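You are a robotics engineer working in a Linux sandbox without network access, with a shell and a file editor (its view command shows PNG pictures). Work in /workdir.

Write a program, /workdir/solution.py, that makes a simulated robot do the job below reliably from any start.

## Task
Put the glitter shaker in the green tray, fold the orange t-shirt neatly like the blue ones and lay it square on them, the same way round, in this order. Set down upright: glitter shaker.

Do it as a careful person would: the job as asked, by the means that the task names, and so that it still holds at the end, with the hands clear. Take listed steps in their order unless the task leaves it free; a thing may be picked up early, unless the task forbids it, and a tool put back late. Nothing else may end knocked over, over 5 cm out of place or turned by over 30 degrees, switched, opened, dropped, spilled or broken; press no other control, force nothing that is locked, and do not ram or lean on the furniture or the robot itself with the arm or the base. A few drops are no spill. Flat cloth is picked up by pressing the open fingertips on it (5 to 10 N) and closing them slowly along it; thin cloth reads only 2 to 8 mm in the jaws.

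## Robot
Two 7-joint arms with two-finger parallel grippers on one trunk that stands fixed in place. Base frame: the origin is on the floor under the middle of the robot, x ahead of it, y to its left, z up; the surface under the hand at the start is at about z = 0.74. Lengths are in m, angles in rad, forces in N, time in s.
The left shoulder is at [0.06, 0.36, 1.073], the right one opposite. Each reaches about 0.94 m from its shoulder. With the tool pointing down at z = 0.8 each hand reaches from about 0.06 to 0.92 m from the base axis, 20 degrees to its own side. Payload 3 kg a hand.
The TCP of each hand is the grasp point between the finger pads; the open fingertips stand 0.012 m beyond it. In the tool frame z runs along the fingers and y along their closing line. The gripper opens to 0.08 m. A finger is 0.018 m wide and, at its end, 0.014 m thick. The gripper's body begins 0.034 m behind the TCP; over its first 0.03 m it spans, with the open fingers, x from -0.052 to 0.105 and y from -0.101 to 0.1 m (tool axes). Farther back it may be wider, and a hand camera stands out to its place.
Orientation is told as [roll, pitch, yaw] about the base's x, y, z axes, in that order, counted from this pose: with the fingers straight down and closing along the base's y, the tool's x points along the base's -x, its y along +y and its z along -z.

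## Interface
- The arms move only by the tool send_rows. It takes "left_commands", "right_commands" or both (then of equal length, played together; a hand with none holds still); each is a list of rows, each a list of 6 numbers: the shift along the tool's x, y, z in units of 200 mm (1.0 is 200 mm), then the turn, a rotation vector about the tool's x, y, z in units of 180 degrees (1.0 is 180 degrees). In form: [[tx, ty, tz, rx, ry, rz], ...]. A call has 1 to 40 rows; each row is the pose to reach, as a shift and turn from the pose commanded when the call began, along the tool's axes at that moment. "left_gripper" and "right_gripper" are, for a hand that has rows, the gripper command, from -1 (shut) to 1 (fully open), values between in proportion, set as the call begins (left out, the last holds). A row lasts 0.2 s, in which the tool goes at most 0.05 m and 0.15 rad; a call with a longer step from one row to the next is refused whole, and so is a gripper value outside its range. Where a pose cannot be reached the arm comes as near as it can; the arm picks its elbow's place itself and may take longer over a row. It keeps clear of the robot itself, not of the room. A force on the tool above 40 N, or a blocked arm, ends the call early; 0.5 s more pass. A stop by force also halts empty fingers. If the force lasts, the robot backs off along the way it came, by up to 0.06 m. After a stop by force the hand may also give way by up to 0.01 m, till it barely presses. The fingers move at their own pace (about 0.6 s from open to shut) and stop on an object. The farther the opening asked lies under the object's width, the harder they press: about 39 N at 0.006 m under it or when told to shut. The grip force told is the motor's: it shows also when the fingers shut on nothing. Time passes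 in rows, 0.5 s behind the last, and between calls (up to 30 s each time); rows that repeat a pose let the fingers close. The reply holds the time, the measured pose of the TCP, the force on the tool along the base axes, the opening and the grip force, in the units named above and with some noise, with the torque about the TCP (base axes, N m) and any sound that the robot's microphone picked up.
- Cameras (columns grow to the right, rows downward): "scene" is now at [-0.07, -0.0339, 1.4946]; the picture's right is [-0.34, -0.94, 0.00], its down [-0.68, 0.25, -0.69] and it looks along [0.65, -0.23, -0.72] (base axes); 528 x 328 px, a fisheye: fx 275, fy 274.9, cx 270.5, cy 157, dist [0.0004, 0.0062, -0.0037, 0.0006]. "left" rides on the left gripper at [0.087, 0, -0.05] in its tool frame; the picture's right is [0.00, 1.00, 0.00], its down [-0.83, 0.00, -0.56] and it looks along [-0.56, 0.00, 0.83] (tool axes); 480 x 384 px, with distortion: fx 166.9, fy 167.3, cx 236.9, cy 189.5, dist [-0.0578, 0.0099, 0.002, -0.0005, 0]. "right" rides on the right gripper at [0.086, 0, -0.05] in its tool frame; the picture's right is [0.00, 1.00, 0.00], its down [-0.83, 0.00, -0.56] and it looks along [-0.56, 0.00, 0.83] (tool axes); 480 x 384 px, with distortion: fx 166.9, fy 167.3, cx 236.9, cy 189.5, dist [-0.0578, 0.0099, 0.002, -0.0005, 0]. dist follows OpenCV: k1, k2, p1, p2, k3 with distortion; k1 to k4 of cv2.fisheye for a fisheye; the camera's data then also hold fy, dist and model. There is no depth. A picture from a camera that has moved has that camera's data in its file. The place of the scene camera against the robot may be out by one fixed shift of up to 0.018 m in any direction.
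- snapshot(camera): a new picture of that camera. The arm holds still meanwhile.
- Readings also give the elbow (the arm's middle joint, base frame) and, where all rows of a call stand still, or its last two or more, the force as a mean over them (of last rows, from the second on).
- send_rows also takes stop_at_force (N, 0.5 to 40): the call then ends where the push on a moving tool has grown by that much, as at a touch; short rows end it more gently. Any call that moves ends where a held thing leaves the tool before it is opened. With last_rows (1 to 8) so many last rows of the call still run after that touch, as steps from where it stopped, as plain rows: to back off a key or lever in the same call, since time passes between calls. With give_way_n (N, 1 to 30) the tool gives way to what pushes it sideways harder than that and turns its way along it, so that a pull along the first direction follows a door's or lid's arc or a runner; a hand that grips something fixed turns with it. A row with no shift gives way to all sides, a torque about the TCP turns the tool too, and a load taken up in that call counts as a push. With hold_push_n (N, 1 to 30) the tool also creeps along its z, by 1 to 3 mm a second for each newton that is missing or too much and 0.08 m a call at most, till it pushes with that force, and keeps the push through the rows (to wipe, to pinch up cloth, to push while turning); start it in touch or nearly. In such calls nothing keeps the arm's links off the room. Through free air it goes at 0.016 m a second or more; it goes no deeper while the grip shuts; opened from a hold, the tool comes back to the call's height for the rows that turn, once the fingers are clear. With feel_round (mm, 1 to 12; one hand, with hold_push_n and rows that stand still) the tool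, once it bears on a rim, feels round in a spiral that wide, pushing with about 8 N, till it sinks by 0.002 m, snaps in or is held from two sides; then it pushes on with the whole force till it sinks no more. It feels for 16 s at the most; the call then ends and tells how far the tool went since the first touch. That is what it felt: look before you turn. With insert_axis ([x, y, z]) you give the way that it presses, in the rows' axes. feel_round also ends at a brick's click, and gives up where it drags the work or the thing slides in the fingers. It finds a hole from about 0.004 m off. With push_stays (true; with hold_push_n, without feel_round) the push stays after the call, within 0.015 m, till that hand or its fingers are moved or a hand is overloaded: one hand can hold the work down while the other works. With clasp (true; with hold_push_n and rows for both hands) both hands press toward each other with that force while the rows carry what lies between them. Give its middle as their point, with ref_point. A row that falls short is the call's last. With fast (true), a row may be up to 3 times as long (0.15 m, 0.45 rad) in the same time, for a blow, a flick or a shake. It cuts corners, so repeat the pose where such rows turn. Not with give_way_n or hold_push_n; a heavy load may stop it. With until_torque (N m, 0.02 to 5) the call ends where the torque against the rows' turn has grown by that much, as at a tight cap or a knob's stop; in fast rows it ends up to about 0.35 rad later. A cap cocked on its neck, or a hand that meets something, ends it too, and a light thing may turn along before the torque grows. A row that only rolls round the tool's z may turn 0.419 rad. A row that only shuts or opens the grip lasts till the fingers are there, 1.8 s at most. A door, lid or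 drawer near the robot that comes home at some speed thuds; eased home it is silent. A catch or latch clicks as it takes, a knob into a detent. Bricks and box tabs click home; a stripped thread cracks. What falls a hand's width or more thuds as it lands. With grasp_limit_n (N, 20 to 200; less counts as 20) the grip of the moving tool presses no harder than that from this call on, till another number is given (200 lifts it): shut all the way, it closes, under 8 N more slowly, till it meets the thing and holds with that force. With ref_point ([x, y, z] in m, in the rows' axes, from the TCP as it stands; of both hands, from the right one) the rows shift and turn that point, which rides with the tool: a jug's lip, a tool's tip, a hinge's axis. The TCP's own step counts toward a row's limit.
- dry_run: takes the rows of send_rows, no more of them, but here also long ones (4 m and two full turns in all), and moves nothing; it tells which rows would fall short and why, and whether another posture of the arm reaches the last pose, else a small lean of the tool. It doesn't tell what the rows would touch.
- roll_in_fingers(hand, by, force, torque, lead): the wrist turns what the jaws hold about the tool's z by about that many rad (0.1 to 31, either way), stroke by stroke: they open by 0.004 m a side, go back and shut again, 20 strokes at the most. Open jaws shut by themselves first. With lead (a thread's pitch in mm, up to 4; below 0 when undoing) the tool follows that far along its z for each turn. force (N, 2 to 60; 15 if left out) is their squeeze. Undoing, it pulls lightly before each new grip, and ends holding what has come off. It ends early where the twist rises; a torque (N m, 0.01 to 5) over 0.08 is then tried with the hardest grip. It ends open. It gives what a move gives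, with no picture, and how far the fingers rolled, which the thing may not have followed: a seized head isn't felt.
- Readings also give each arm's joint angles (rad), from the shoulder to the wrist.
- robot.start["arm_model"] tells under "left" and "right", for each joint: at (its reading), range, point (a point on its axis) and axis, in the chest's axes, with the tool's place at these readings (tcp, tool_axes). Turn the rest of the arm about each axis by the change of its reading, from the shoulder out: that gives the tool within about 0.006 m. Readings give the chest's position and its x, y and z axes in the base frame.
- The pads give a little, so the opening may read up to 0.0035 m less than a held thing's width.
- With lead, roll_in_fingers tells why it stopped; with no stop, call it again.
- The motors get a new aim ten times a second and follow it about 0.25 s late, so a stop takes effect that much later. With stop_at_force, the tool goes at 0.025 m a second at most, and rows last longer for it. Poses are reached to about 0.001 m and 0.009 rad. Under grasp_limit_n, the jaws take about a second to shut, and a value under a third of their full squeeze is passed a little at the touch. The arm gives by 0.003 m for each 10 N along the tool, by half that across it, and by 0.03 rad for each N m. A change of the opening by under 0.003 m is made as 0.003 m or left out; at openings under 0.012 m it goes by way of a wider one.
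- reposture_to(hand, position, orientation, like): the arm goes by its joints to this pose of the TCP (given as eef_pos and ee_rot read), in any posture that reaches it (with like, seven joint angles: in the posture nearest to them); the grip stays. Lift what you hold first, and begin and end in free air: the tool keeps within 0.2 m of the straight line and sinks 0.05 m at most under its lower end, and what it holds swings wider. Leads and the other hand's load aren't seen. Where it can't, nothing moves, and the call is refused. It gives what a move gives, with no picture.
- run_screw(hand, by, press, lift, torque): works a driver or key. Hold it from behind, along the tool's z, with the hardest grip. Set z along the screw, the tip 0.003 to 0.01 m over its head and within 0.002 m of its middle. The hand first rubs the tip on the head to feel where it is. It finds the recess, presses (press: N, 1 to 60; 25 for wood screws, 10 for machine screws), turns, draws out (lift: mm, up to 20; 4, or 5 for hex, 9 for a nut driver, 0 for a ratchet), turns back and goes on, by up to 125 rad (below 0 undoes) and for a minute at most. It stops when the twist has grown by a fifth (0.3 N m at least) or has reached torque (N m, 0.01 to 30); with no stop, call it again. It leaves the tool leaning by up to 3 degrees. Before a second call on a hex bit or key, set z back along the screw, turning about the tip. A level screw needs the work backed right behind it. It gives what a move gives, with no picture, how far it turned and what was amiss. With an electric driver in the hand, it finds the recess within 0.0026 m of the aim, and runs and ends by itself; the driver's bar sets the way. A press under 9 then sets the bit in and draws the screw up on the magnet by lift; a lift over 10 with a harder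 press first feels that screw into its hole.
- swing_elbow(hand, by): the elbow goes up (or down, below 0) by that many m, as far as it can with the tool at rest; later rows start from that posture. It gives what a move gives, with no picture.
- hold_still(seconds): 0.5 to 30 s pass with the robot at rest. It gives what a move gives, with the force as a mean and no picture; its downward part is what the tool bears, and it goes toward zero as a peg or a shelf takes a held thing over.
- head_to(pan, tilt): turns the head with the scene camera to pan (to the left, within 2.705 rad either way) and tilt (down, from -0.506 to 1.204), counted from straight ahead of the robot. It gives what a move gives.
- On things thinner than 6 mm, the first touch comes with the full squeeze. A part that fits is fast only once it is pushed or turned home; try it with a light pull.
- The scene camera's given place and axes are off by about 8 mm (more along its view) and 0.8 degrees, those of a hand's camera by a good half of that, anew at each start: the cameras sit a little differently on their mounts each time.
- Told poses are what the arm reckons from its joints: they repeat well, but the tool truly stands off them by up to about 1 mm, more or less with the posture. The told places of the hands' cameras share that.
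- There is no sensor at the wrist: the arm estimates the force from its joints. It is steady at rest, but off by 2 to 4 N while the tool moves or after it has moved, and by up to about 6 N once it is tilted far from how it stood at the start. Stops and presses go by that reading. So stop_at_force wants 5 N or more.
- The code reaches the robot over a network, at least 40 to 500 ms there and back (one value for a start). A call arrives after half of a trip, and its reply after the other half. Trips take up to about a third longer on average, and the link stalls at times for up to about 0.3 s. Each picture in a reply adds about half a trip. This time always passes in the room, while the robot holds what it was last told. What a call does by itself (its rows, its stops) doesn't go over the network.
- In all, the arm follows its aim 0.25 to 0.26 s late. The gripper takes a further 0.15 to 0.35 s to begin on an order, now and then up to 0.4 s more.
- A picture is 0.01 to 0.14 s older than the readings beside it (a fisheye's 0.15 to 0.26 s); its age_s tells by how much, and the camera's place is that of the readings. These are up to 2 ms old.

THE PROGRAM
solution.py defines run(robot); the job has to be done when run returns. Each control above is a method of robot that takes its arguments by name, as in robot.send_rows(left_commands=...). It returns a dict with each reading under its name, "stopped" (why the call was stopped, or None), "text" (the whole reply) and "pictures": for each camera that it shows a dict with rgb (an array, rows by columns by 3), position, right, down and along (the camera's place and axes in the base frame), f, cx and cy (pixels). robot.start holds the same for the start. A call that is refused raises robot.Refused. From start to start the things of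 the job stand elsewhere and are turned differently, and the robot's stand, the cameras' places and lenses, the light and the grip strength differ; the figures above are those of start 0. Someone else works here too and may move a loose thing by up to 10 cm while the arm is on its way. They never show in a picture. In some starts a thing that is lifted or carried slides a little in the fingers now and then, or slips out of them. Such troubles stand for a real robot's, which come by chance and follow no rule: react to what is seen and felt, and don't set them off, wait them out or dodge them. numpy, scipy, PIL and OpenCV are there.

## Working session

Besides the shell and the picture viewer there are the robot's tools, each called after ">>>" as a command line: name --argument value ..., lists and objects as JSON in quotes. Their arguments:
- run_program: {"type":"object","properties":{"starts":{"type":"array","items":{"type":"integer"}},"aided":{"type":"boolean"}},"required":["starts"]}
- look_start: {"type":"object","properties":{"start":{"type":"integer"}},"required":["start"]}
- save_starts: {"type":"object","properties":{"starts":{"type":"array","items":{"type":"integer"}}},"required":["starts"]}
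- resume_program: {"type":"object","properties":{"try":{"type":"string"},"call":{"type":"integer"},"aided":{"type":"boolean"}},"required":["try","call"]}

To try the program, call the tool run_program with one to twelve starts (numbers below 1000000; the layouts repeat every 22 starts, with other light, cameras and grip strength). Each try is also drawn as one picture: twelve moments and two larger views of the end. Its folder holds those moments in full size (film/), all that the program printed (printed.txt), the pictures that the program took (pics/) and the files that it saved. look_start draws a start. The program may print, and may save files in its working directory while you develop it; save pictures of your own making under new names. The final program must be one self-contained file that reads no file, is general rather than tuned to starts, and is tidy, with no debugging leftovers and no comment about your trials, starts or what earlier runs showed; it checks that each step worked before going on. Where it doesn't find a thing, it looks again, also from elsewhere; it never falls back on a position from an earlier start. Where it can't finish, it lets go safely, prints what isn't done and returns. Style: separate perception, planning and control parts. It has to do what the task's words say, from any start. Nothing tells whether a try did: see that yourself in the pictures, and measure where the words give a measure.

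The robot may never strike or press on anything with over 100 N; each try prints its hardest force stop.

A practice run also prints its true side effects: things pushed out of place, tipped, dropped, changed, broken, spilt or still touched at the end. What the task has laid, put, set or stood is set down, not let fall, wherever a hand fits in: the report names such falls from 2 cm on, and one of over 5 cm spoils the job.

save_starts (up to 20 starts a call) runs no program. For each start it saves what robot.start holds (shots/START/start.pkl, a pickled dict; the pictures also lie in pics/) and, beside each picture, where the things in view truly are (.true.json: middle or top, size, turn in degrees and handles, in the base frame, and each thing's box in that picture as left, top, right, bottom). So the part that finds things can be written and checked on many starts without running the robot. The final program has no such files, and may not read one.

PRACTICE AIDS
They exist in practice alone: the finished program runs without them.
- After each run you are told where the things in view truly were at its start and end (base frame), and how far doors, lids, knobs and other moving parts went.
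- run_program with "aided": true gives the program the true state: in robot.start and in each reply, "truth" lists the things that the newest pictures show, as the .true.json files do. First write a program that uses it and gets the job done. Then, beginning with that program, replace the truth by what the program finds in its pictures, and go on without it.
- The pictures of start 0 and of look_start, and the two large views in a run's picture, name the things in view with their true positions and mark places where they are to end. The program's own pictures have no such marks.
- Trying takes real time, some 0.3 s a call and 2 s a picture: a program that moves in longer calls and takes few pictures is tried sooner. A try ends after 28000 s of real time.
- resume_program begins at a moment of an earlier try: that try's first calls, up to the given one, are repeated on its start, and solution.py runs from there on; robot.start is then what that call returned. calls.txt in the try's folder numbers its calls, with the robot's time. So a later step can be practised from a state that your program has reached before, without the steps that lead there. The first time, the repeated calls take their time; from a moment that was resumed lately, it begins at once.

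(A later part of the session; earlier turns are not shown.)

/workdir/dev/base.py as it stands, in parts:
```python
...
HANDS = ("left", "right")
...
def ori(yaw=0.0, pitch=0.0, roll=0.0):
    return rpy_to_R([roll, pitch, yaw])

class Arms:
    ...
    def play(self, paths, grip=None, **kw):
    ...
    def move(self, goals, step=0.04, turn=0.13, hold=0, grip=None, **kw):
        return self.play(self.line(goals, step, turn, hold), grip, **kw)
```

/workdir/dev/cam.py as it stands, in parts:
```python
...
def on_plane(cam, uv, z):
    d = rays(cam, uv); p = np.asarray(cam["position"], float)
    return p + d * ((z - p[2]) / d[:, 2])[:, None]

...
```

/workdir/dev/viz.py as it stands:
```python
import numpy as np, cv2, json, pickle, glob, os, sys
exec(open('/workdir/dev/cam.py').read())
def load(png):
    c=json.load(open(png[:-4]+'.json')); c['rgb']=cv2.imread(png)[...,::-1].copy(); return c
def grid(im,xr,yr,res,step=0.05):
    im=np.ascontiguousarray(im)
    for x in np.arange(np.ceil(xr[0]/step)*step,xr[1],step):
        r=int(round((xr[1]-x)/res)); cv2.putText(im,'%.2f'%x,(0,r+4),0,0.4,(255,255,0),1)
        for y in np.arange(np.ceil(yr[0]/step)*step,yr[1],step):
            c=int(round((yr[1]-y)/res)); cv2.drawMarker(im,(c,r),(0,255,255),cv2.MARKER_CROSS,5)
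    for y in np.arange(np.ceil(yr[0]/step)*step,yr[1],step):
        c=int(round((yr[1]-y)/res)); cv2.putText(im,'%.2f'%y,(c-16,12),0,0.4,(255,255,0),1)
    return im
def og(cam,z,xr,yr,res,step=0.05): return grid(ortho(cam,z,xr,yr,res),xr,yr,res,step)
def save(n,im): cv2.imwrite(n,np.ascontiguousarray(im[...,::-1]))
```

View /workdir/tmp/a.png

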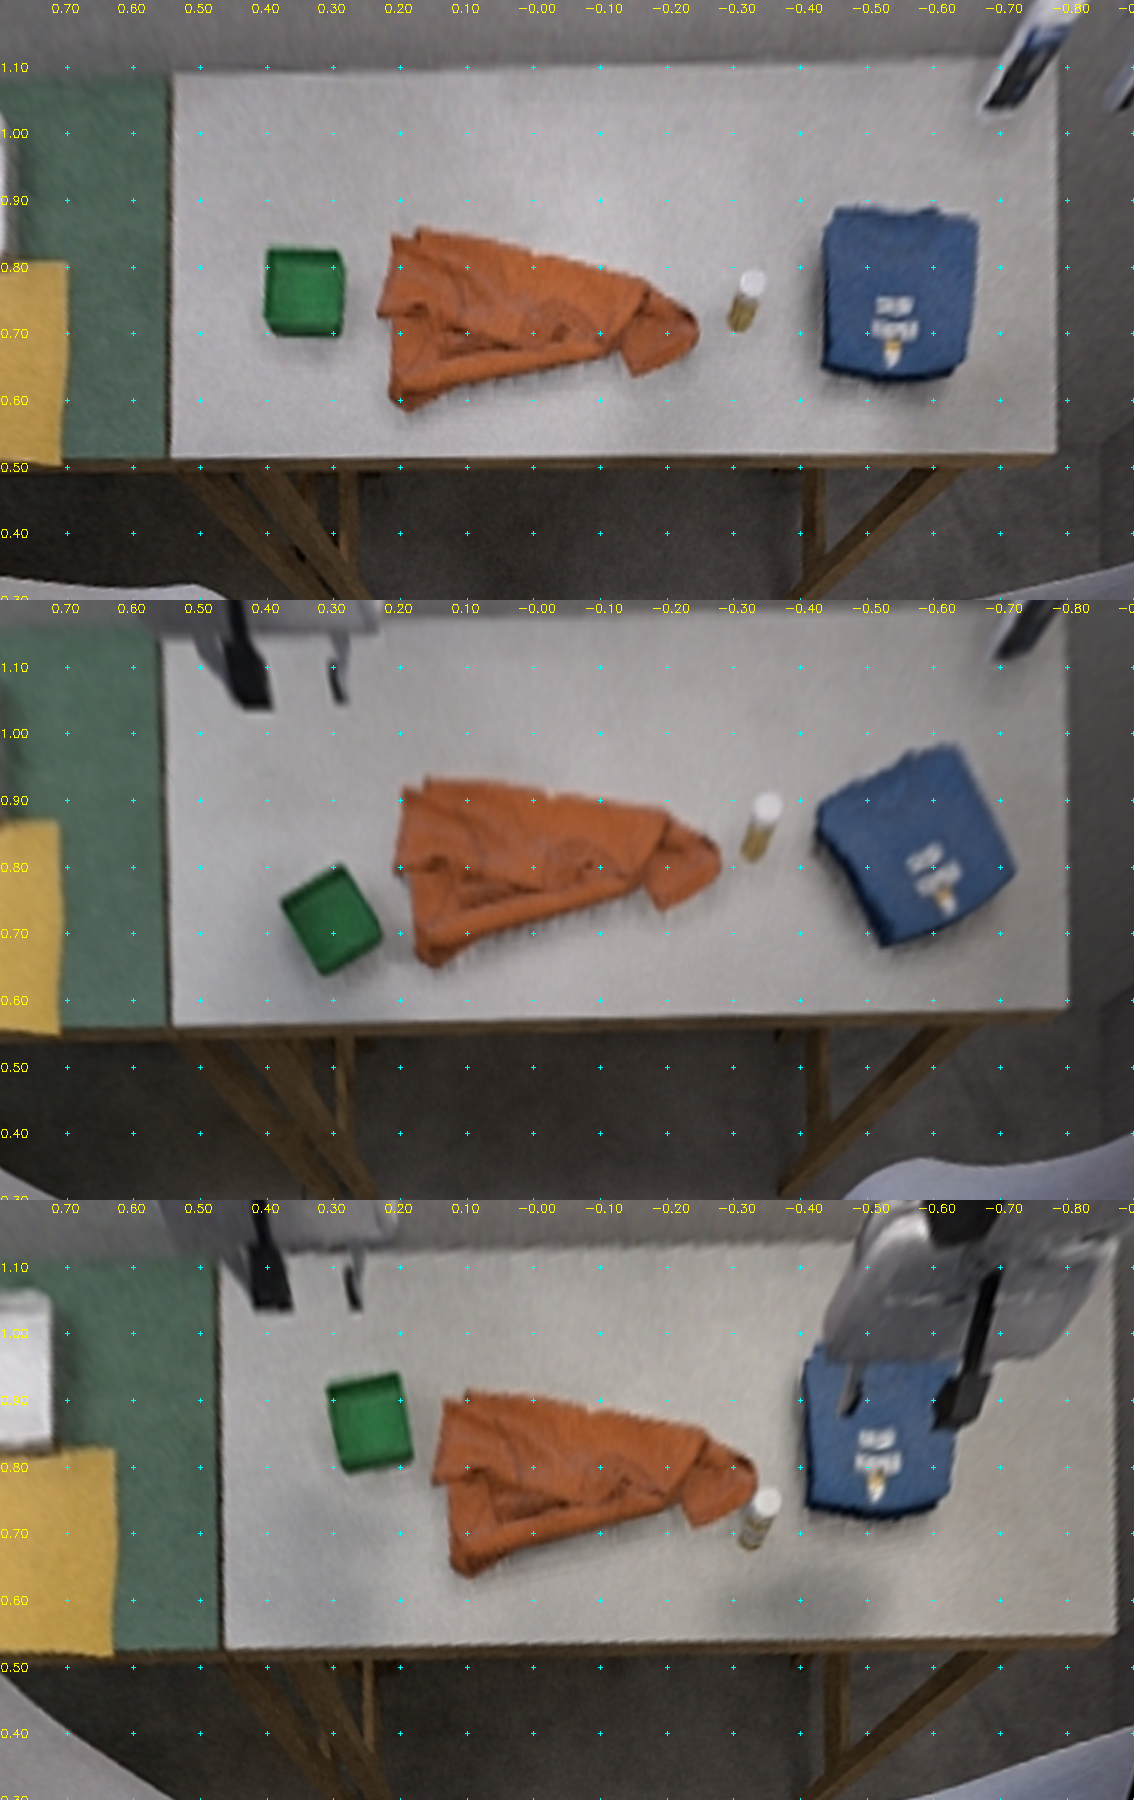

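```bash
cd /workdir; cat > dev/dbg.py <<'E'
class Dbg:
    def __init__(s, robot, A):
        s.robot=robot; s.A=A; s.t=time.time(); s.pics={}
    def tick(s,name):
        r=s.A.last; t=time.time()
        print(f"[{name}] real {t-s.t:.1f} clock {r['clock']} stopped {r['stopped']}")
        for h in HANDS:
            print('   ',h,r[h+'_eef_pos'],r[h+'_ee_rot'],'F',r[h+'_contact_force'],'w',r[h+'_grip_width'],r[h+'_finger_force'])
        for l in r['text'].split('\n'):
            if not l.startswith(('left_','right_','chest','head','clock','left joints','right joints')): print('    >>',l)
        s.t=t
    def snap(s,name,cam):
        r=s.robot.snapshot(camera=cam); s.pics[name]=r['pictures'][cam]
        for th in r.get('truth',[]) or []:
            if th['name']=='orange t-shirt': print('    truth',name,{k:v for k,v in th.items() if k not in('name','box')})
        pickle.dump(s.pics,open('pics.pkl','wb'))
        return r['pictures'][cam]
E
cat > dev/e2.py <<'E'
def run(robot):
    A = Arms(robot); D=Dbg(robot,A)
    robot.head_to(pan=0.0,tilt=0.6)
    QL=ori(-np.pi/2); QR=ori(0)
    L=np.array([0.705,0.228,0.0]); R=np.array([0.668,-0.18,0.0])
    up=lambda p,z: np.array([p[0],p[1],z])
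    A.move({'left':(up(L,0.82),QL),'right':(up(R,0.84),ori(np.pi/2))},grip={'left':0.1,'right':0.1}); D.tick('above')
    QR=ori(np.pi/2)
    D.snap('l0','left'); D.snap('r0','right')
    A.move({'left':(up(L,0.775),QL),'right':(up(R,0.775),QR)}); D.tick('near')
    A.move({'left':(up(L,0.74),QL)},step=0.005,stop_at_force=6); D.tick('touch L')
    A.move({'right':(up(R,0.74),QR)},step=0.005,stop_at_force=6); D.tick('touch R')
    D.snap('l1','left'); D.snap('r1','right')
    A.play({h:[A.cmd[h]]*6 for h in HANDS},grip={'left':-1,'right':-1}); D.tick('shut')
    D.snap('l2','left'); D.snap('r2','right')
    A.move({'left':(up(L,0.85),QL),'right':(up(R,0.85),QR)},step=0.03); D.tick('lift')
    D.snap('l3','left'); D.snap('r3','right'); D.snap('s3','scene')
    A.move({'left':([0.65,0.235,1.25],QL),'right':([0.65,-0.205,1.25],QR)},step=0.04,hold=3); D.tick('lift2')
    D.snap('l4','left'); D.snap('r4','right'); D.snap('s4','scene')
E
cat dev/base.py dev/dbg.py dev/e2.py > solution.py
```

```text
(no output)
```

>>> run_program --starts '[0]' --aided true

```text
start 0: the program ran to its end; ended at 22 s after 20 calls; force stops 0; side effects: hs tee is still touched; picture: runs/005_start0/film.png
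truly, at the start (base frame, m): glitter shaker middle [0.706, -0.282, 0.766], turned 119.0 degrees; green tray top [0.74, 0.353, 0.744], turned -93.0 degrees; orange t-shirt middle [0.704, 0.06, 0.75], its own corners (two of the hem, then the upper outer ends) [[0.644, 0.157, 0.767], [0.622, 0.117, 0.742], [0.71, 0.245, 0.758], [0.664, -0.209, 0.741]], the middle of its top edge [0.67, -0.019, 0.772], 42% lying open; small tray middle [0.74, 0.353, 0.752], turned -93.0 degrees
truly, at the end (base frame, m): glitter shaker middle [0.706, -0.282, 0.766], turned 119.0 degrees; green tray top [0.74, 0.353, 0.744], turned -93.0 degrees; orange t-shirt middle [0.649, 0.046, 1.177], its own corners (two of the hem, then the upper outer ends) [[0.601, 0.042, 0.99], [0.639, 0.158, 1.123], [0.649, 0.252, 1.248], [0.651, -0.238, 1.238]], the middle of its top edge [0.624, -0.03, 1.221], 19% lying open
[0.706, 0.244, 0.756], [0.664, -0.212, 0.746]], 'lies_open': 0.4, 'neck': [0.667, -0.017, 0.773]}
[lift] real 13.3 clock 18.2 stopped None
    left [0.7038, 0.2277, 0.8496] [0.0, -0.005, -1.574] F [-0.1, -0.7, -1.9] w 0.0027 39.2
    right [0.667, -0.1799, 0.8482] [0.0, 0.002, 1.572] F [0.1, 0.5, -0.8] w 0.0036 39.1
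    truth l3 {'centre': [0.694, 0.06, 0.79], 'corners': [[0.771, 0.227, 0.769], [0.605, 0.225, 0.758], [0.668, -0.219, 0.847], [0.691, -0.21, 0.826]], 'top_z': 0.857, 'own_corners': [[0.638, 0.155, 0.793], [0.69, 0.127, 0.742], [0.704, 0.244, 0.847], [0.667, -0.213, 0.838]], 'lies_open': 0.31, 'neck': [0.659, -0.017, 0.817]}
    truth r3 {'centre': [0.693, 0.06, 0.79], 'corners': [[0.771, 0.227, 0.77], [0.605, 0.225, 0.758], [0.668, -0.219, 0.847], [0.691, -0.21, 0.826]], 'top_z': 0.858, 'own_corners': [[0.636, 0.155, 0.797], [0.69, 0.127, 0.742], [0.704, 0.244, 0.848], [0.667, -0.213, 0.838]], 'lies_open': 0.31, 'neck': [0.657, -0.018, 0.817]}
    truth s3 {'centre': [0.694, 0.06, 0.79], 'corners': [[0.771, 0.227, 0.77], [0.605, 0.225, 0.758], [0.668, -0.219, 0.847], [0.691, -0.21, 0.826]], 'top_z': 0.858, 'own_corners': [[0.637, 0.155, 0.796], [0.69, 0.127, 0.742], [0.704, 0.244, 0.848], [0.667, -0.213, 0.838]], 'lies_open': 0.31, 'neck': [0.658, -0.018, 0.816]}
[lift2] real 30.0 clock 21.9 stopped None
    left [0.6487, 0.236, 1.2497] [0.002, -0.007, -1.572] F [-0.8, -0.9, -0.8] w 0.0027 39.5
    right [0.6496, -0.2046, 1.2493] [-0.002, 0.0, 1.572] F [-0.4, 0.7, 0.7] w 0.0036 38.8
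    truth l4 {'centre': [0.649, 0.046, 1.177], 'corners': [[0.651, 0.26, 1.24], [0.611, 0.242, 1.115], [0.635, -0.225, 1.243], [0.677, -0.225, 1.225]], 'top_z': 1.258, 'own_corners': [[0.605, 0.042, 0.99], [0.638, 0.158, 1.123], [0.649, 0.252, 1.248], [0.651, -0.238, 1.238]], 'lies_open': 0.19, 'neck': [0.625, -0.03, 1.221]}
    truth r4 {'centre': [0.649, 0.046, 1.177], 'corners': [[0.651, 0.26, 1.24], [0.611, 0.242, 1.115], [0.635, -0.225, 1.243], [0.677, -0.225, 1.225]], 'top_z': 1.258, 'own_corners': [[0.601, 0.042, 0.99], [0.638, 0.158, 1.123], [0.649, 0.252, 1.248], [0.651, -0.238, 1.238]], 'lies_open': 0.19, 'neck': [0.624, -0.03, 1.221]}
    truth s4 {'centre': [0.649, 0.046, 1.177], 'corners': [[0.651, 0.26, 1.24], [0.611, 0.242, 1.115], [0.635, -0.225, 1.243], [0.677, -0.225, 1.225]], 'top_z': 1.258, 'own_corners': [[0.6, 0.042, 0.99], [0.638, 0.158, 1.123], [0.649, 0.252, 1.248], [0.651, -0.238, 1.238]], 'lies_open': 0.19, 'neck': [0.624, -0.03, 1.221]}
```

```bash
cd /workdir; grep -v truth runs/005_start0/printed.txt; cat runs/005_start0/calls.txt | tr '\n' ';'
cat > dev/sheet.py <<'E'
import sys,pickle,cv2,numpy as np
P=pickle.load(open(sys.argv[1]+'/pics.pkl','rb'))
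names=sys.argv[2].split(',') if len(sys.argv)>2 and sys.argv[2]!='all' else list(P)
cols=int(sys.argv[3]) if len(sys.argv)>3 else 3
sc=float(sys.argv[4]) if len(sys.argv)>4 else 1
ims=[]
for n in names:
    im=P[n]['rgb'][...,::-1]
    if P[n]['model']=='fisheye': im=cv2.resize(im[20:260,115:415],(480,384),interpolation=cv2.INTER_CUBIC)
    im=cv2.resize(im,None,fx=sc,fy=sc,interpolation=cv2.INTER_CUBIC)
    cv2.putText(im,n,(5,18),0,0.6,(0,255,255),2); ims.append(im)
while len(ims)%cols: ims.append(np.zeros_like(ims[0]))
cv2.imwrite('/workdir/tmp/a.png',np.vstack([np.hstack(ims[i:i+cols]) for i in range(0,len(ims),cols)]))
E
python3 dev/sheet.py runs/005_start0 l0,l1,l2,r0,r1,r2,l3,r3,s3,l4,r4,s4
```

```text
[above] real 4.1 clock 4.6 stopped None
    left [0.7054, 0.2277, 0.8197] [0.0, -0.004, -1.574] F [-1.3, -0.3, -0.7] w 0.0441 0.0
    right [0.6678, -0.1805, 0.8396] [-0.002, 0.002, 1.572] F [-0.7, -0.3, 1.6] w 0.0441 0.2
[near] real 4.2 clock 5.9 stopped None
    left [0.7051, 0.228, 0.7749] [0.0, -0.004, -1.573] F [-1.2, 0.3, -0.5] w 0.0441 0.1
    right [0.668, -0.18, 0.7743] [-0.002, 0.002, 1.571] F [-0.4, -0.2, 1.1] w 0.0441 0.0
[touch L] real 9.3 clock 7.8 stopped stopped in row 7 (left hand): the force on the tool changed by as much as was asked; the commanded pose now lies on the row's line, as far along as the tool got
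    left [0.7059, 0.2274, 0.7582] [0.003, -0.003, -1.572] F [-0.8, 0.6, 3.1] w 0.0441 0.1
    right [0.6677, -0.1801, 0.7745] [-0.002, 0.002, 1.571] F [-0.2, -0.5, 1.4] w 0.0441 0.1
    >> stopped in row 7 (left hand): the force on the tool changed by as much as was asked; the commanded pose now lies on the row's line, as far along as the tool got
[touch R] real 8.7 clock 9.8 stopped stopped in row 7 (right hand): the force on the tool changed by as much as was asked; the commanded pose now lies on the row's line, as far along as the tool got
    left [0.7051, 0.2277, 0.7586] [0.002, -0.003, -1.572] F [-0.1, 0.6, 2.1] w 0.0441 0.3
    right [0.6682, -0.1803, 0.7558] [-0.003, 0.002, 1.571] F [-0.5, -0.5, 2.3] w 0.0441 0.1
    >> stopped in row 7 (right hand): the force on the tool changed by as much as was asked; the commanded pose now lies on the row's line, as far along as the tool got
[shut] real 36.6 clock 16.6 stopped None
    left [0.7056, 0.2276, 0.7584] [0.009, -0.005, -1.572] F [-0.3, 0.1, 2.3] w 0.0027 39.1
    right [0.6682, -0.1799, 0.7561] [-0.003, 0.0, 1.571] F [0.0, -0.7, 3.1] w 0.0059 4.4
[lift] real 13.3 clock 18.2 stopped None
    left [0.7038, 0.2277, 0.8496] [0.0, -0.005, -1.574] F [-0.1, -0.7, -1.9] w 0.0027 39.2
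    right [0.667, -0.1799, 0.8482] [0.0, 0.002, 1.572] F [0.1, 0.5, -0.8] w 0.0036 39.1
[lift2] real 30.0 clock 21.9 stopped None
    left [0.6487, 0.236, 1.2497] [0.002, -0.007, -1.572] F [-0.8, -0.9, -0.8] w 0.0027 39.5
    right [0.6496, -0.2046, 1.2493] [-0.002, 0.0, 1.572] F [-0.4, 0.7, 0.7] w 0.0036 38.8
1 1.3 s head_to;2 4.6 s send_rows;3 4.7 s snapshot;4 4.8 s snapshot;5 5.9 s send_rows;6 7.8 s send_rows;7 9.8 s send_rows;8 9.8 s snapshot;9 9.9 s snapshot;10 16.6 s send_rows;11 16.6 s snapshot;12 16.7 s snapshot;13 18.2 s send_rows;14 18.2 s snapshot;15 18.3 s snapshot;16 18.4 s snapshot;17 21.9 s send_rows;18 21.9 s snapshot;19 22.1 s snapshot;20 22.2 s snapshot;
```

View /workdir/tmp/a.png

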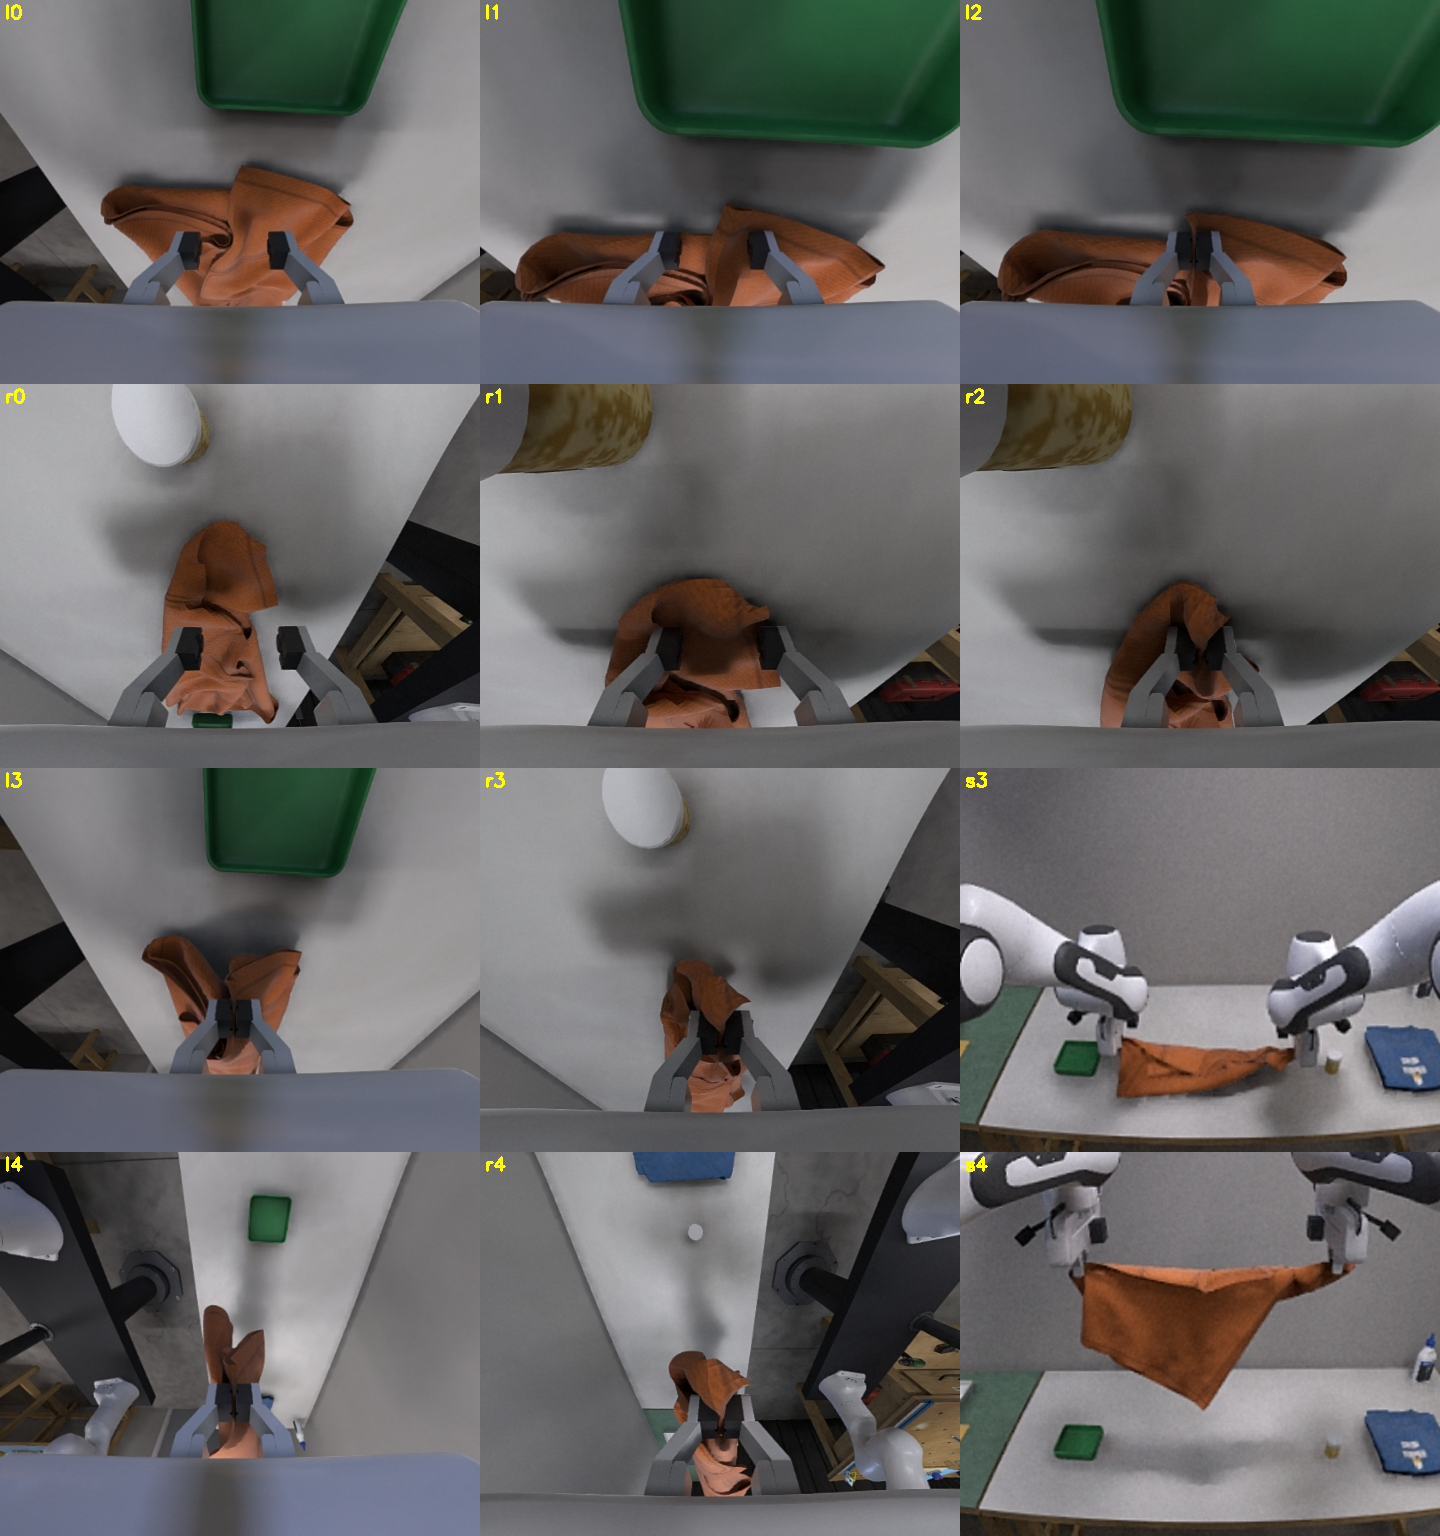

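```bash
cd /workdir; python3 - <<'E'
import sys; sys.path.insert(0,'dev')
from viz import *
P=pickle.load(open('runs/005_start0/pics.pkl','rb'))
a=og(P['l0'],0.758,(0.56,0.83),(0.08,0.30),0.0004,0.02)
b=og(P['r0'],0.75,(0.56,0.83),(-0.25,-0.03),0.0004,0.02)
c=cv2.resize(P['l0']['rgb'][130:300,90:365],None,fx=4,fy=4,interpolation=cv2.INTER_CUBIC)
t=np.hstack([a,b]); w=min(t.shape[1],c.shape[1])
save('tmp/a.png',np.vstack([t[:,:w],c[:,:w]]))
E
```

```text
(no output)
```

View /workdir/tmp/a.png

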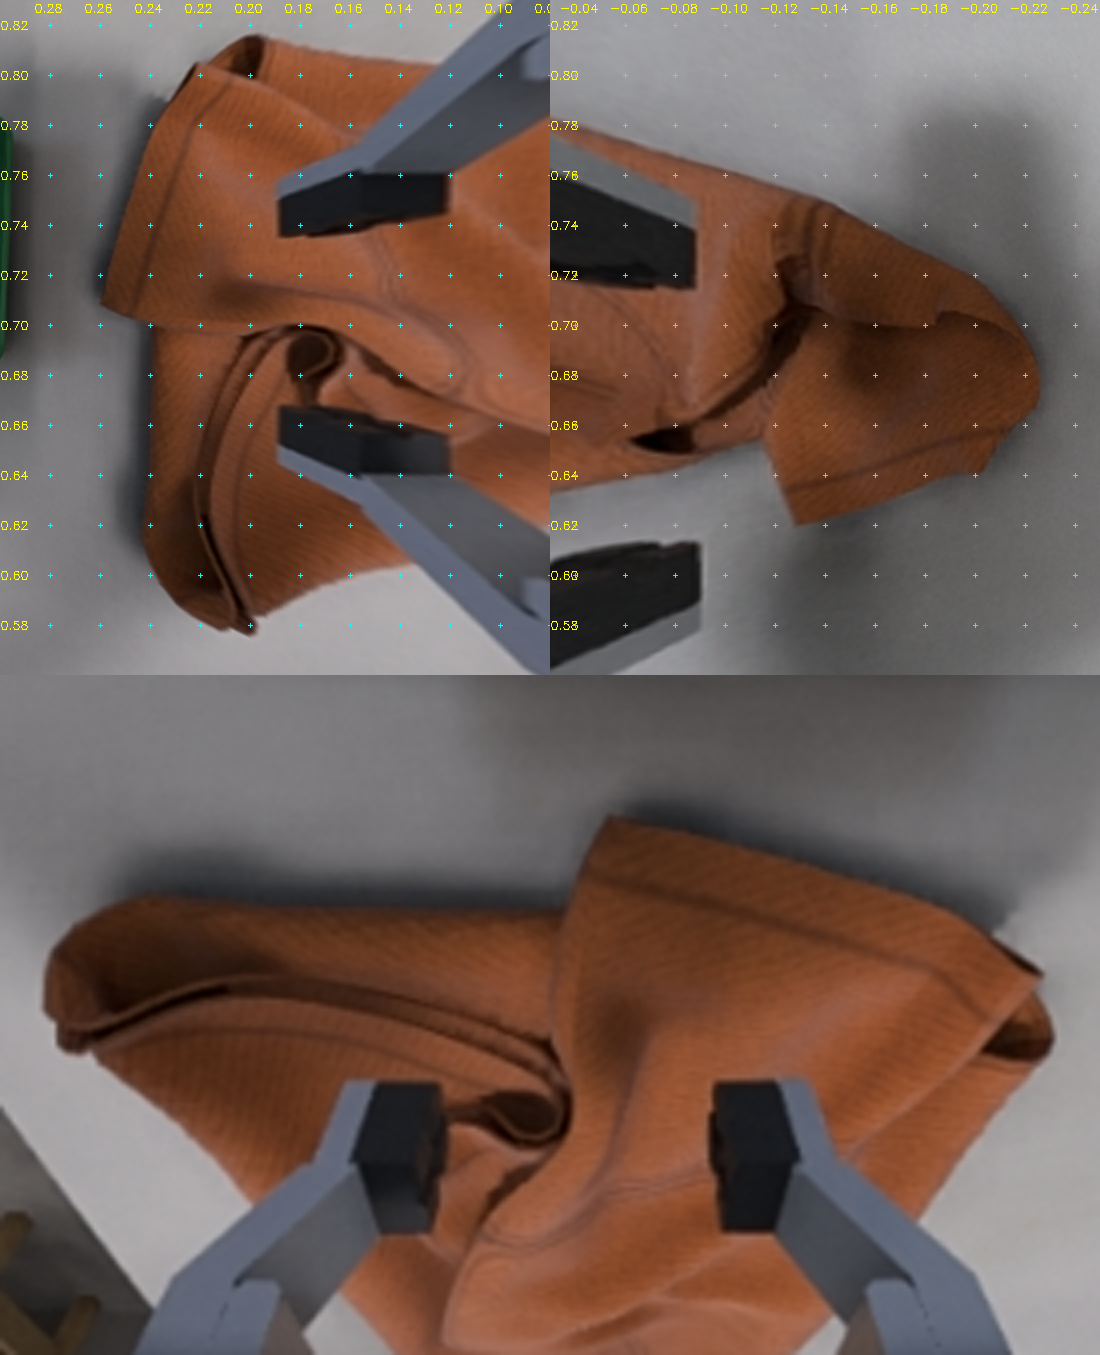

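```bash
cd /workdir; cat > dev/e2.py <<'E'
def run(robot):
    A = Arms(robot); D=Dbg(robot,A)
    robot.head_to(pan=0.0,tilt=0.6)
    QL=ori(-np.pi/2); QR=ori(np.pi/2)
    L=np.array([0.712,0.243,0.0]); R=np.array([0.678,-0.200,0.0])
    up=lambda p,z: np.array([p[0],p[1],z])
    A.move({'left':(up(L,0.82),QL),'right':(up(R,0.84),QR)},grip={'left':0.0,'right':0.3}); D.tick('above')
    A.move({'left':(up(L,0.77),QL),'right':(up(R,0.77),QR)}); D.tick('near')
    A.move({'left':(up(L,0.7535),QL),'right':(up(R,0.7535),QR)},step=0.008); D.tick('touch')
    D.snap('l1','left'); D.snap('r1','right')
    A.play({h:[A.cmd[h]] for h in HANDS},grip={'left':-1,'right':-1}); D.tick('shut')
    A.play({h:[A.cmd[h]] for h in HANDS}); D.tick('shut')
    D.snap('l2','left'); D.snap('r2','right')
    A.move({'left':(up(L,0.85),QL),'right':(up(R,0.85),QR)},step=0.03); D.tick('lift')
    A.move({'left':([0.62,0.235,1.27],QL),'right':([0.62,-0.235,1.27],QR)},step=0.045,hold=3); D.tick('lift2')
    D.snap('l4','left'); D.snap('r4','right'); D.snap('s4','scene')
E
cat dev/base.py dev/dbg.py dev/e2.py > solution.py
```

```text
(no output)
```

>>> run_program --starts '[0]' --aided true

```text
start 0: the program ran to its end; ended at 15 s after 15 calls; force stops 0; side effects: hs tee is still touched; picture: runs/006_start0/film.png
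truly, at the start (base frame, m): glitter shaker middle [0.706, -0.282, 0.766], turned 119.0 degrees; green tray top [0.74, 0.353, 0.744], turned -93.0 degrees; orange t-shirt middle [0.704, 0.06, 0.75], its own corners (two of the hem, then the upper outer ends) [[0.644, 0.157, 0.767], [0.622, 0.117, 0.742], [0.71, 0.245, 0.758], [0.664, -0.209, 0.741]], the middle of its top edge [0.67, -0.019, 0.772], 42% lying open; small tray middle [0.74, 0.353, 0.752], turned -93.0 degrees
truly, at the end (base frame, m): glitter shaker middle [0.706, -0.282, 0.766], turned 119.0 degrees; green tray top [0.74, 0.353, 0.744], turned -93.0 degrees; orange t-shirt middle [0.621, -0.021, 1.121], its own corners (two of the hem, then the upper outer ends) [[0.596, -0.204, 0.905], [0.646, 0.141, 0.874], [0.62, 0.232, 1.274], [0.62, -0.252, 1.256]], the middle of its top edge [0.576, -0.032, 1.175], 20% lying open
lock 9.2 stopped None
    left [0.7126, 0.2425, 0.755] [0.004, 0.002, -1.569] F [0.3, -0.6, 4.7] w 0.0025 39.7
    right [0.6789, -0.1997, 0.7559] [-0.003, 0.002, 1.571] F [-0.3, -0.8, 5.5] w 0.0042 38.6
[shut] real 4.9 clock 10.0 stopped None
    left [0.7125, 0.2425, 0.755] [0.004, 0.002, -1.569] F [0.3, -0.5, 4.7] w 0.0025 38.5
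    right [0.6789, -0.1997, 0.7559] [-0.003, 0.002, 1.571] F [-0.2, -0.8, 5.4] w 0.0042 38.3
    truth l2 {'centre': [0.701, 0.06, 0.75], 'corners': [[0.799, 0.227, 0.763], [0.58, 0.225, 0.758], [0.68, -0.224, 0.752], [0.689, -0.213, 0.741]], 'top_z': 0.783, 'own_corners': [[0.643, 0.156, 0.767], [0.621, 0.116, 0.742], [0.713, 0.24, 0.759], [0.679, -0.217, 0.742]], 'lies_open': 0.4, 'neck': [0.668, -0.019, 0.773]}
    truth r2 {'centre': [0.701, 0.06, 0.75], 'corners': [[0.799, 0.227, 0.763], [0.58, 0.225, 0.758], [0.68, -0.224, 0.752], [0.689, -0.213, 0.741]], 'top_z': 0.783, 'own_corners': [[0.643, 0.156, 0.767], [0.621, 0.116, 0.742], [0.713, 0.24, 0.759], [0.679, -0.217, 0.742]], 'lies_open': 0.4, 'neck': [0.668, -0.019, 0.773]}
[lift] real 14.5 clock 11.7 stopped None
    left [0.7118, 0.2426, 0.8501] [0.0, 0.002, -1.569] F [0.7, 0.4, -0.3] w 0.0025 39.3
    right [0.6777, -0.2001, 0.8509] [0.0, 0.004, 1.569] F [-0.1, -1.2, 0.5] w 0.0042 37.8
[lift2] real 22.4 clock 14.9 stopped None
    left [0.62, 0.2348, 1.2696] [0.0, 0.002, -1.569] F [-1.1, -0.2, -0.5] w 0.0025 39.2
    right [0.6201, -0.235, 1.2697] [0.0, 0.004, 1.571] F [-0.2, -0.8, -0.3] w 0.0042 38.1
    truth l4 {'centre': [0.622, -0.021, 1.121], 'corners': [[0.62, 0.243, 1.261], [0.62, 0.243, 1.261], [0.621, -0.259, 1.266], [0.621, -0.259, 1.266]], 'top_z': 1.277, 'own_corners': [[0.622, -0.206, 0.905], [0.629, 0.143, 0.872], [0.62, 0.232, 1.274], [0.62, -0.252, 1.256]], 'lies_open': 0.19, 'neck': [0.58, -0.031, 1.174]}
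    truth r4 {'centre': [0.623, -0.021, 1.121], 'corners': [[0.62, 0.243, 1.261], [0.62, 0.243, 1.261], [0.621, -0.259, 1.266], [0.621, -0.259, 1.266]], 'top_z': 1.277, 'own_corners': [[0.612, -0.204, 0.905], [0.641, 0.143, 0.873], [0.62, 0.232, 1.274], [0.62, -0.252, 1.256]], 'lies_open': 0.19, 'neck': [0.578, -0.032, 1.174]}
    truth s4 {'centre': [0.622, -0.021, 1.121], 'corners': [[0.62, 0.243, 1.261], [0.62, 0.243, 1.261], [0.621, -0.259, 1.266], [0.621, -0.259, 1.266]], 'top_z': 1.277, 'own_corners': [[0.602, -0.204, 0.905], [0.646, 0.142, 0.874], [0.62, 0.232, 1.274], [0.62, -0.252, 1.256]], 'lies_open': 0.2, 'neck': [0.576, -0.032, 1.175]}
```

```bash
cd /workdir; R=$(ls -d runs/* | tail -1); grep -v truth $R/printed.txt; cat $R/calls.txt | tr '\n' ';'; python3 dev/sheet.py $R l1,l2,r1,r2,l4,s4
```

```text
[above] real 3.6 clock 4.5 stopped None
    left [0.7122, 0.2425, 0.8202] [-0.005, 0.003, -1.572] F [-1.0, -0.3, 0.1] w 0.0401 0.0
    right [0.6784, -0.1997, 0.8404] [-0.003, 0.002, 1.571] F [-1.0, -1.1, 2.0] w 0.0521 0.2
[near] real 2.6 clock 5.6 stopped None
    left [0.7121, 0.2429, 0.7697] [-0.003, 0.003, -1.567] F [0.0, -0.6, -0.2] w 0.0401 0.0
    right [0.6781, -0.1999, 0.7703] [-0.004, 0.002, 1.567] F [-0.4, -0.7, 0.4] w 0.0521 0.1
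[touch] real 8.2 clock 6.8 stopped None
    left [0.7129, 0.2425, 0.7551] [0.0, 0.002, -1.567] F [-0.6, -0.5, 4.6] w 0.0399 0.1
    right [0.6785, -0.1997, 0.7559] [-0.007, 0.0, 1.567] F [-1.0, -0.7, 6.0] w 0.0521 0.0
[shut] real 18.2 clock 9.2 stopped None
    left [0.7126, 0.2425, 0.755] [0.004, 0.002, -1.569] F [0.3, -0.6, 4.7] w 0.0025 39.7
    right [0.6789, -0.1997, 0.7559] [-0.003, 0.002, 1.571] F [-0.3, -0.8, 5.5] w 0.0042 38.6
[shut] real 4.9 clock 10.0 stopped None
    left [0.7125, 0.2425, 0.755] [0.004, 0.002, -1.569] F [0.3, -0.5, 4.7] w 0.0025 38.5
    right [0.6789, -0.1997, 0.7559] [-0.003, 0.002, 1.571] F [-0.2, -0.8, 5.4] w 0.0042 38.3
[lift] real 14.5 clock 11.7 stopped None
    left [0.7118, 0.2426, 0.8501] [0.0, 0.002, -1.569] F [0.7, 0.4, -0.3] w 0.0025 39.3
    right [0.6777, -0.2001, 0.8509] [0.0, 0.004, 1.569] F [-0.1, -1.2, 0.5] w 0.0042 37.8
[lift2] real 22.4 clock 14.9 stopped None
    left [0.62, 0.2348, 1.2696] [0.0, 0.002, -1.569] F [-1.1, -0.2, -0.5] w 0.0025 39.2
    right [0.6201, -0.235, 1.2697] [0.0, 0.004, 1.571] F [-0.2, -0.8, -0.3] w 0.0042 38.1
1 1.4 s head_to;2 4.5 s send_rows;3 5.6 s send_rows;4 6.8 s send_rows;5 6.9 s snapshot;6 7.0 s snapshot;7 9.2 s send_rows;8 10.0 s send_rows;9 10.1 s snapshot;10 10.2 s snapshot;11 11.7 s send_rows;12 14.9 s send_rows;13 15.0 s snapshot;14 15.1 s snapshot;15 15.2 s snapshot;
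```

View /workdir/tmp/a.png

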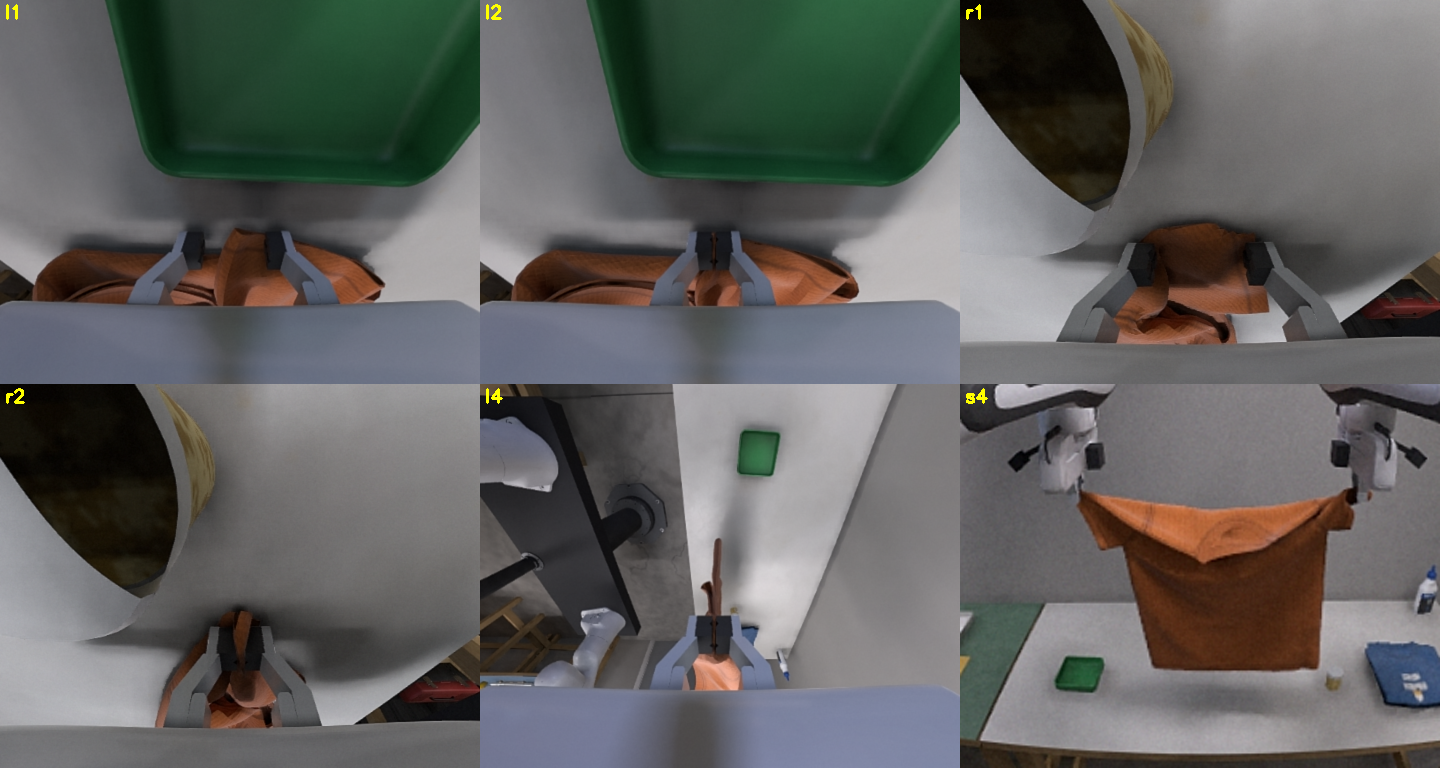

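```bash
cd /workdir; python3 - <<'E'
import sys; sys.path.insert(0,'dev')
from viz import *
st=pickle.load(open('shots/0/start.pkl','rb'))
print(on_plane(st['pictures']['right'],[[240,113],[100,114]],0.74), on_plane(st['pictures']['left'],[[200,146]],0.74))
E
cat > dev/e3.py <<'E'
def up(p,z): return np.array([p[0],p[1],z])
def tilt(Q,ang,az=0.0):
    ax=np.array([np.sin(az),-np.cos(az),0.0])
    return Rot.from_rotvec(ax*ang).as_matrix()@Q
def run(robot):
    A = Arms(robot); D=Dbg(robot,A)
    robot.head_to(pan=0.0,tilt=0.6)
    S=[0.706,-0.282]; M=[0.55,-0.02]; T=[0.745,0.37]
    Q=ori(0); Q2=ori(0)
    A.move({'right':(up(S,0.87),Q),'left':([0.45,0.4,1.0],Q)},step=0.048)
    A.move({'right':(up(S,0.772),Q)})
    A.play({'right':[A.cmd['right']]},grip={'right':-1},grasp_limit_n=20); D.tick('grab')
    A.move({'right':(up(S,0.86),Q)},step=0.048)
    A.move({'right':(up(M,0.86),Q)},step=0.048)
    A.move({'right':(up(M,0.7725),Q)},step=0.03); D.tick('down')
    A.play({'right':[A.cmd['right']]},grip={'right':1},grasp_limit_n=200)
    A.move({'right':(up(M,0.87),Q)},step=0.048)
    A.move({'right':([0.55,-0.35,0.95],ori(np.pi/2))},step=0.048)
    A.move({'left':(up(M,0.87),Q)},step=0.048)
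    A.move({'left':(up(M,0.772),Q)})
    A.play({'left':[A.cmd['left']]},grip={'left':-1},grasp_limit_n=20); D.tick('grab')
    A.move({'left':(up(M,0.87),Q)},step=0.048)
    A.move({'left':(up(T,0.87),Q)},step=0.048)
    A.move({'left':(up(T,0.7765),Q)},step=0.03); D.tick('down')
    A.play({'left':[A.cmd['left']]},grip={'left':0.35},grasp_limit_n=200)
    A.move({'left':(up(T,0.87),Q)},step=0.048)
    QL=ori(-np.pi/2); QR=ori(np.pi/2)
    L=np.array([0.712,0.243,0.0]); R=np.array([0.678,-0.200,0.0])
    A.move({'left':(up(L,0.85),QL),'right':(up(R,0.85),QR)},grip={'left':0.0,'right':0.3}); D.tick('above')
    D.snap('l0','left')
    A.move({'left':(up(L,0.7535),QL),'right':(up(R,0.7535),QR)},step=0.02); D.tick('touch')
    A.play({h:[A.cmd[h]] for h in HANDS},grip={'left':-1,'right':-1}); D.tick('shut')
    A.move({'left':(up(L,0.85),QL),'right':(up(R,0.85),QR)},step=0.03); D.tick('lift')
    c=-0.02; s=0.24
    def two(x,z,t=0,s=s): return {'left':([x,c+s,z],tilt(QL,t)),'right':([x,c-s,z],tilt(QR,t))}
    A.move(two(0.70,1.22,0.2),step=0.045); D.tick('lift2')
    A.move(two(0.87,1.17,0.7),step=0.03,hold=2); D.tick('far')
    D.snap('s4','scene')
    A.move(two(0.85,1.11,0.7),step=0.03)
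    A.move(two(0.53,0.84,0),step=0.04); D.tick('lay')
    D.snap('s5','scene'); D.snap('l5','left')
    A.move(two(0.45,0.81,0),step=0.04); D.tick('lay2')
    D.snap('s6','scene'); D.snap('l6','left')
    A.move(two(0.50,0.80,0),step=0.04)
    A.move(two(0.60,0.765,0),step=0.04); D.tick('back')
    D.snap('s7','scene'); D.snap('l7','left')
    A.play({h:[A.cmd[h]] for h in HANDS},grip={'left':0,'right':0}); D.tick('open')
    A.move(two(0.60,0.85,0),step=0.04)
    A.move({'left':([0.62,0.1,1.05],ori(0,0.3)),'right':([0.5,-0.4,1.05],QR)},step=0.048,grip={'left':1,'right':1}); D.tick('look')
    D.snap('l8','left'); D.snap('s8','scene')
E
cat dev/base.py dev/dbg.py dev/e3.py > solution.py
```

```text
[[ 0.50394437 -0.20250704  0.74      ]
 [ 0.50006464 -0.50429903  0.74      ]] [[0.50608512 0.1785678  0.74      ]]
```

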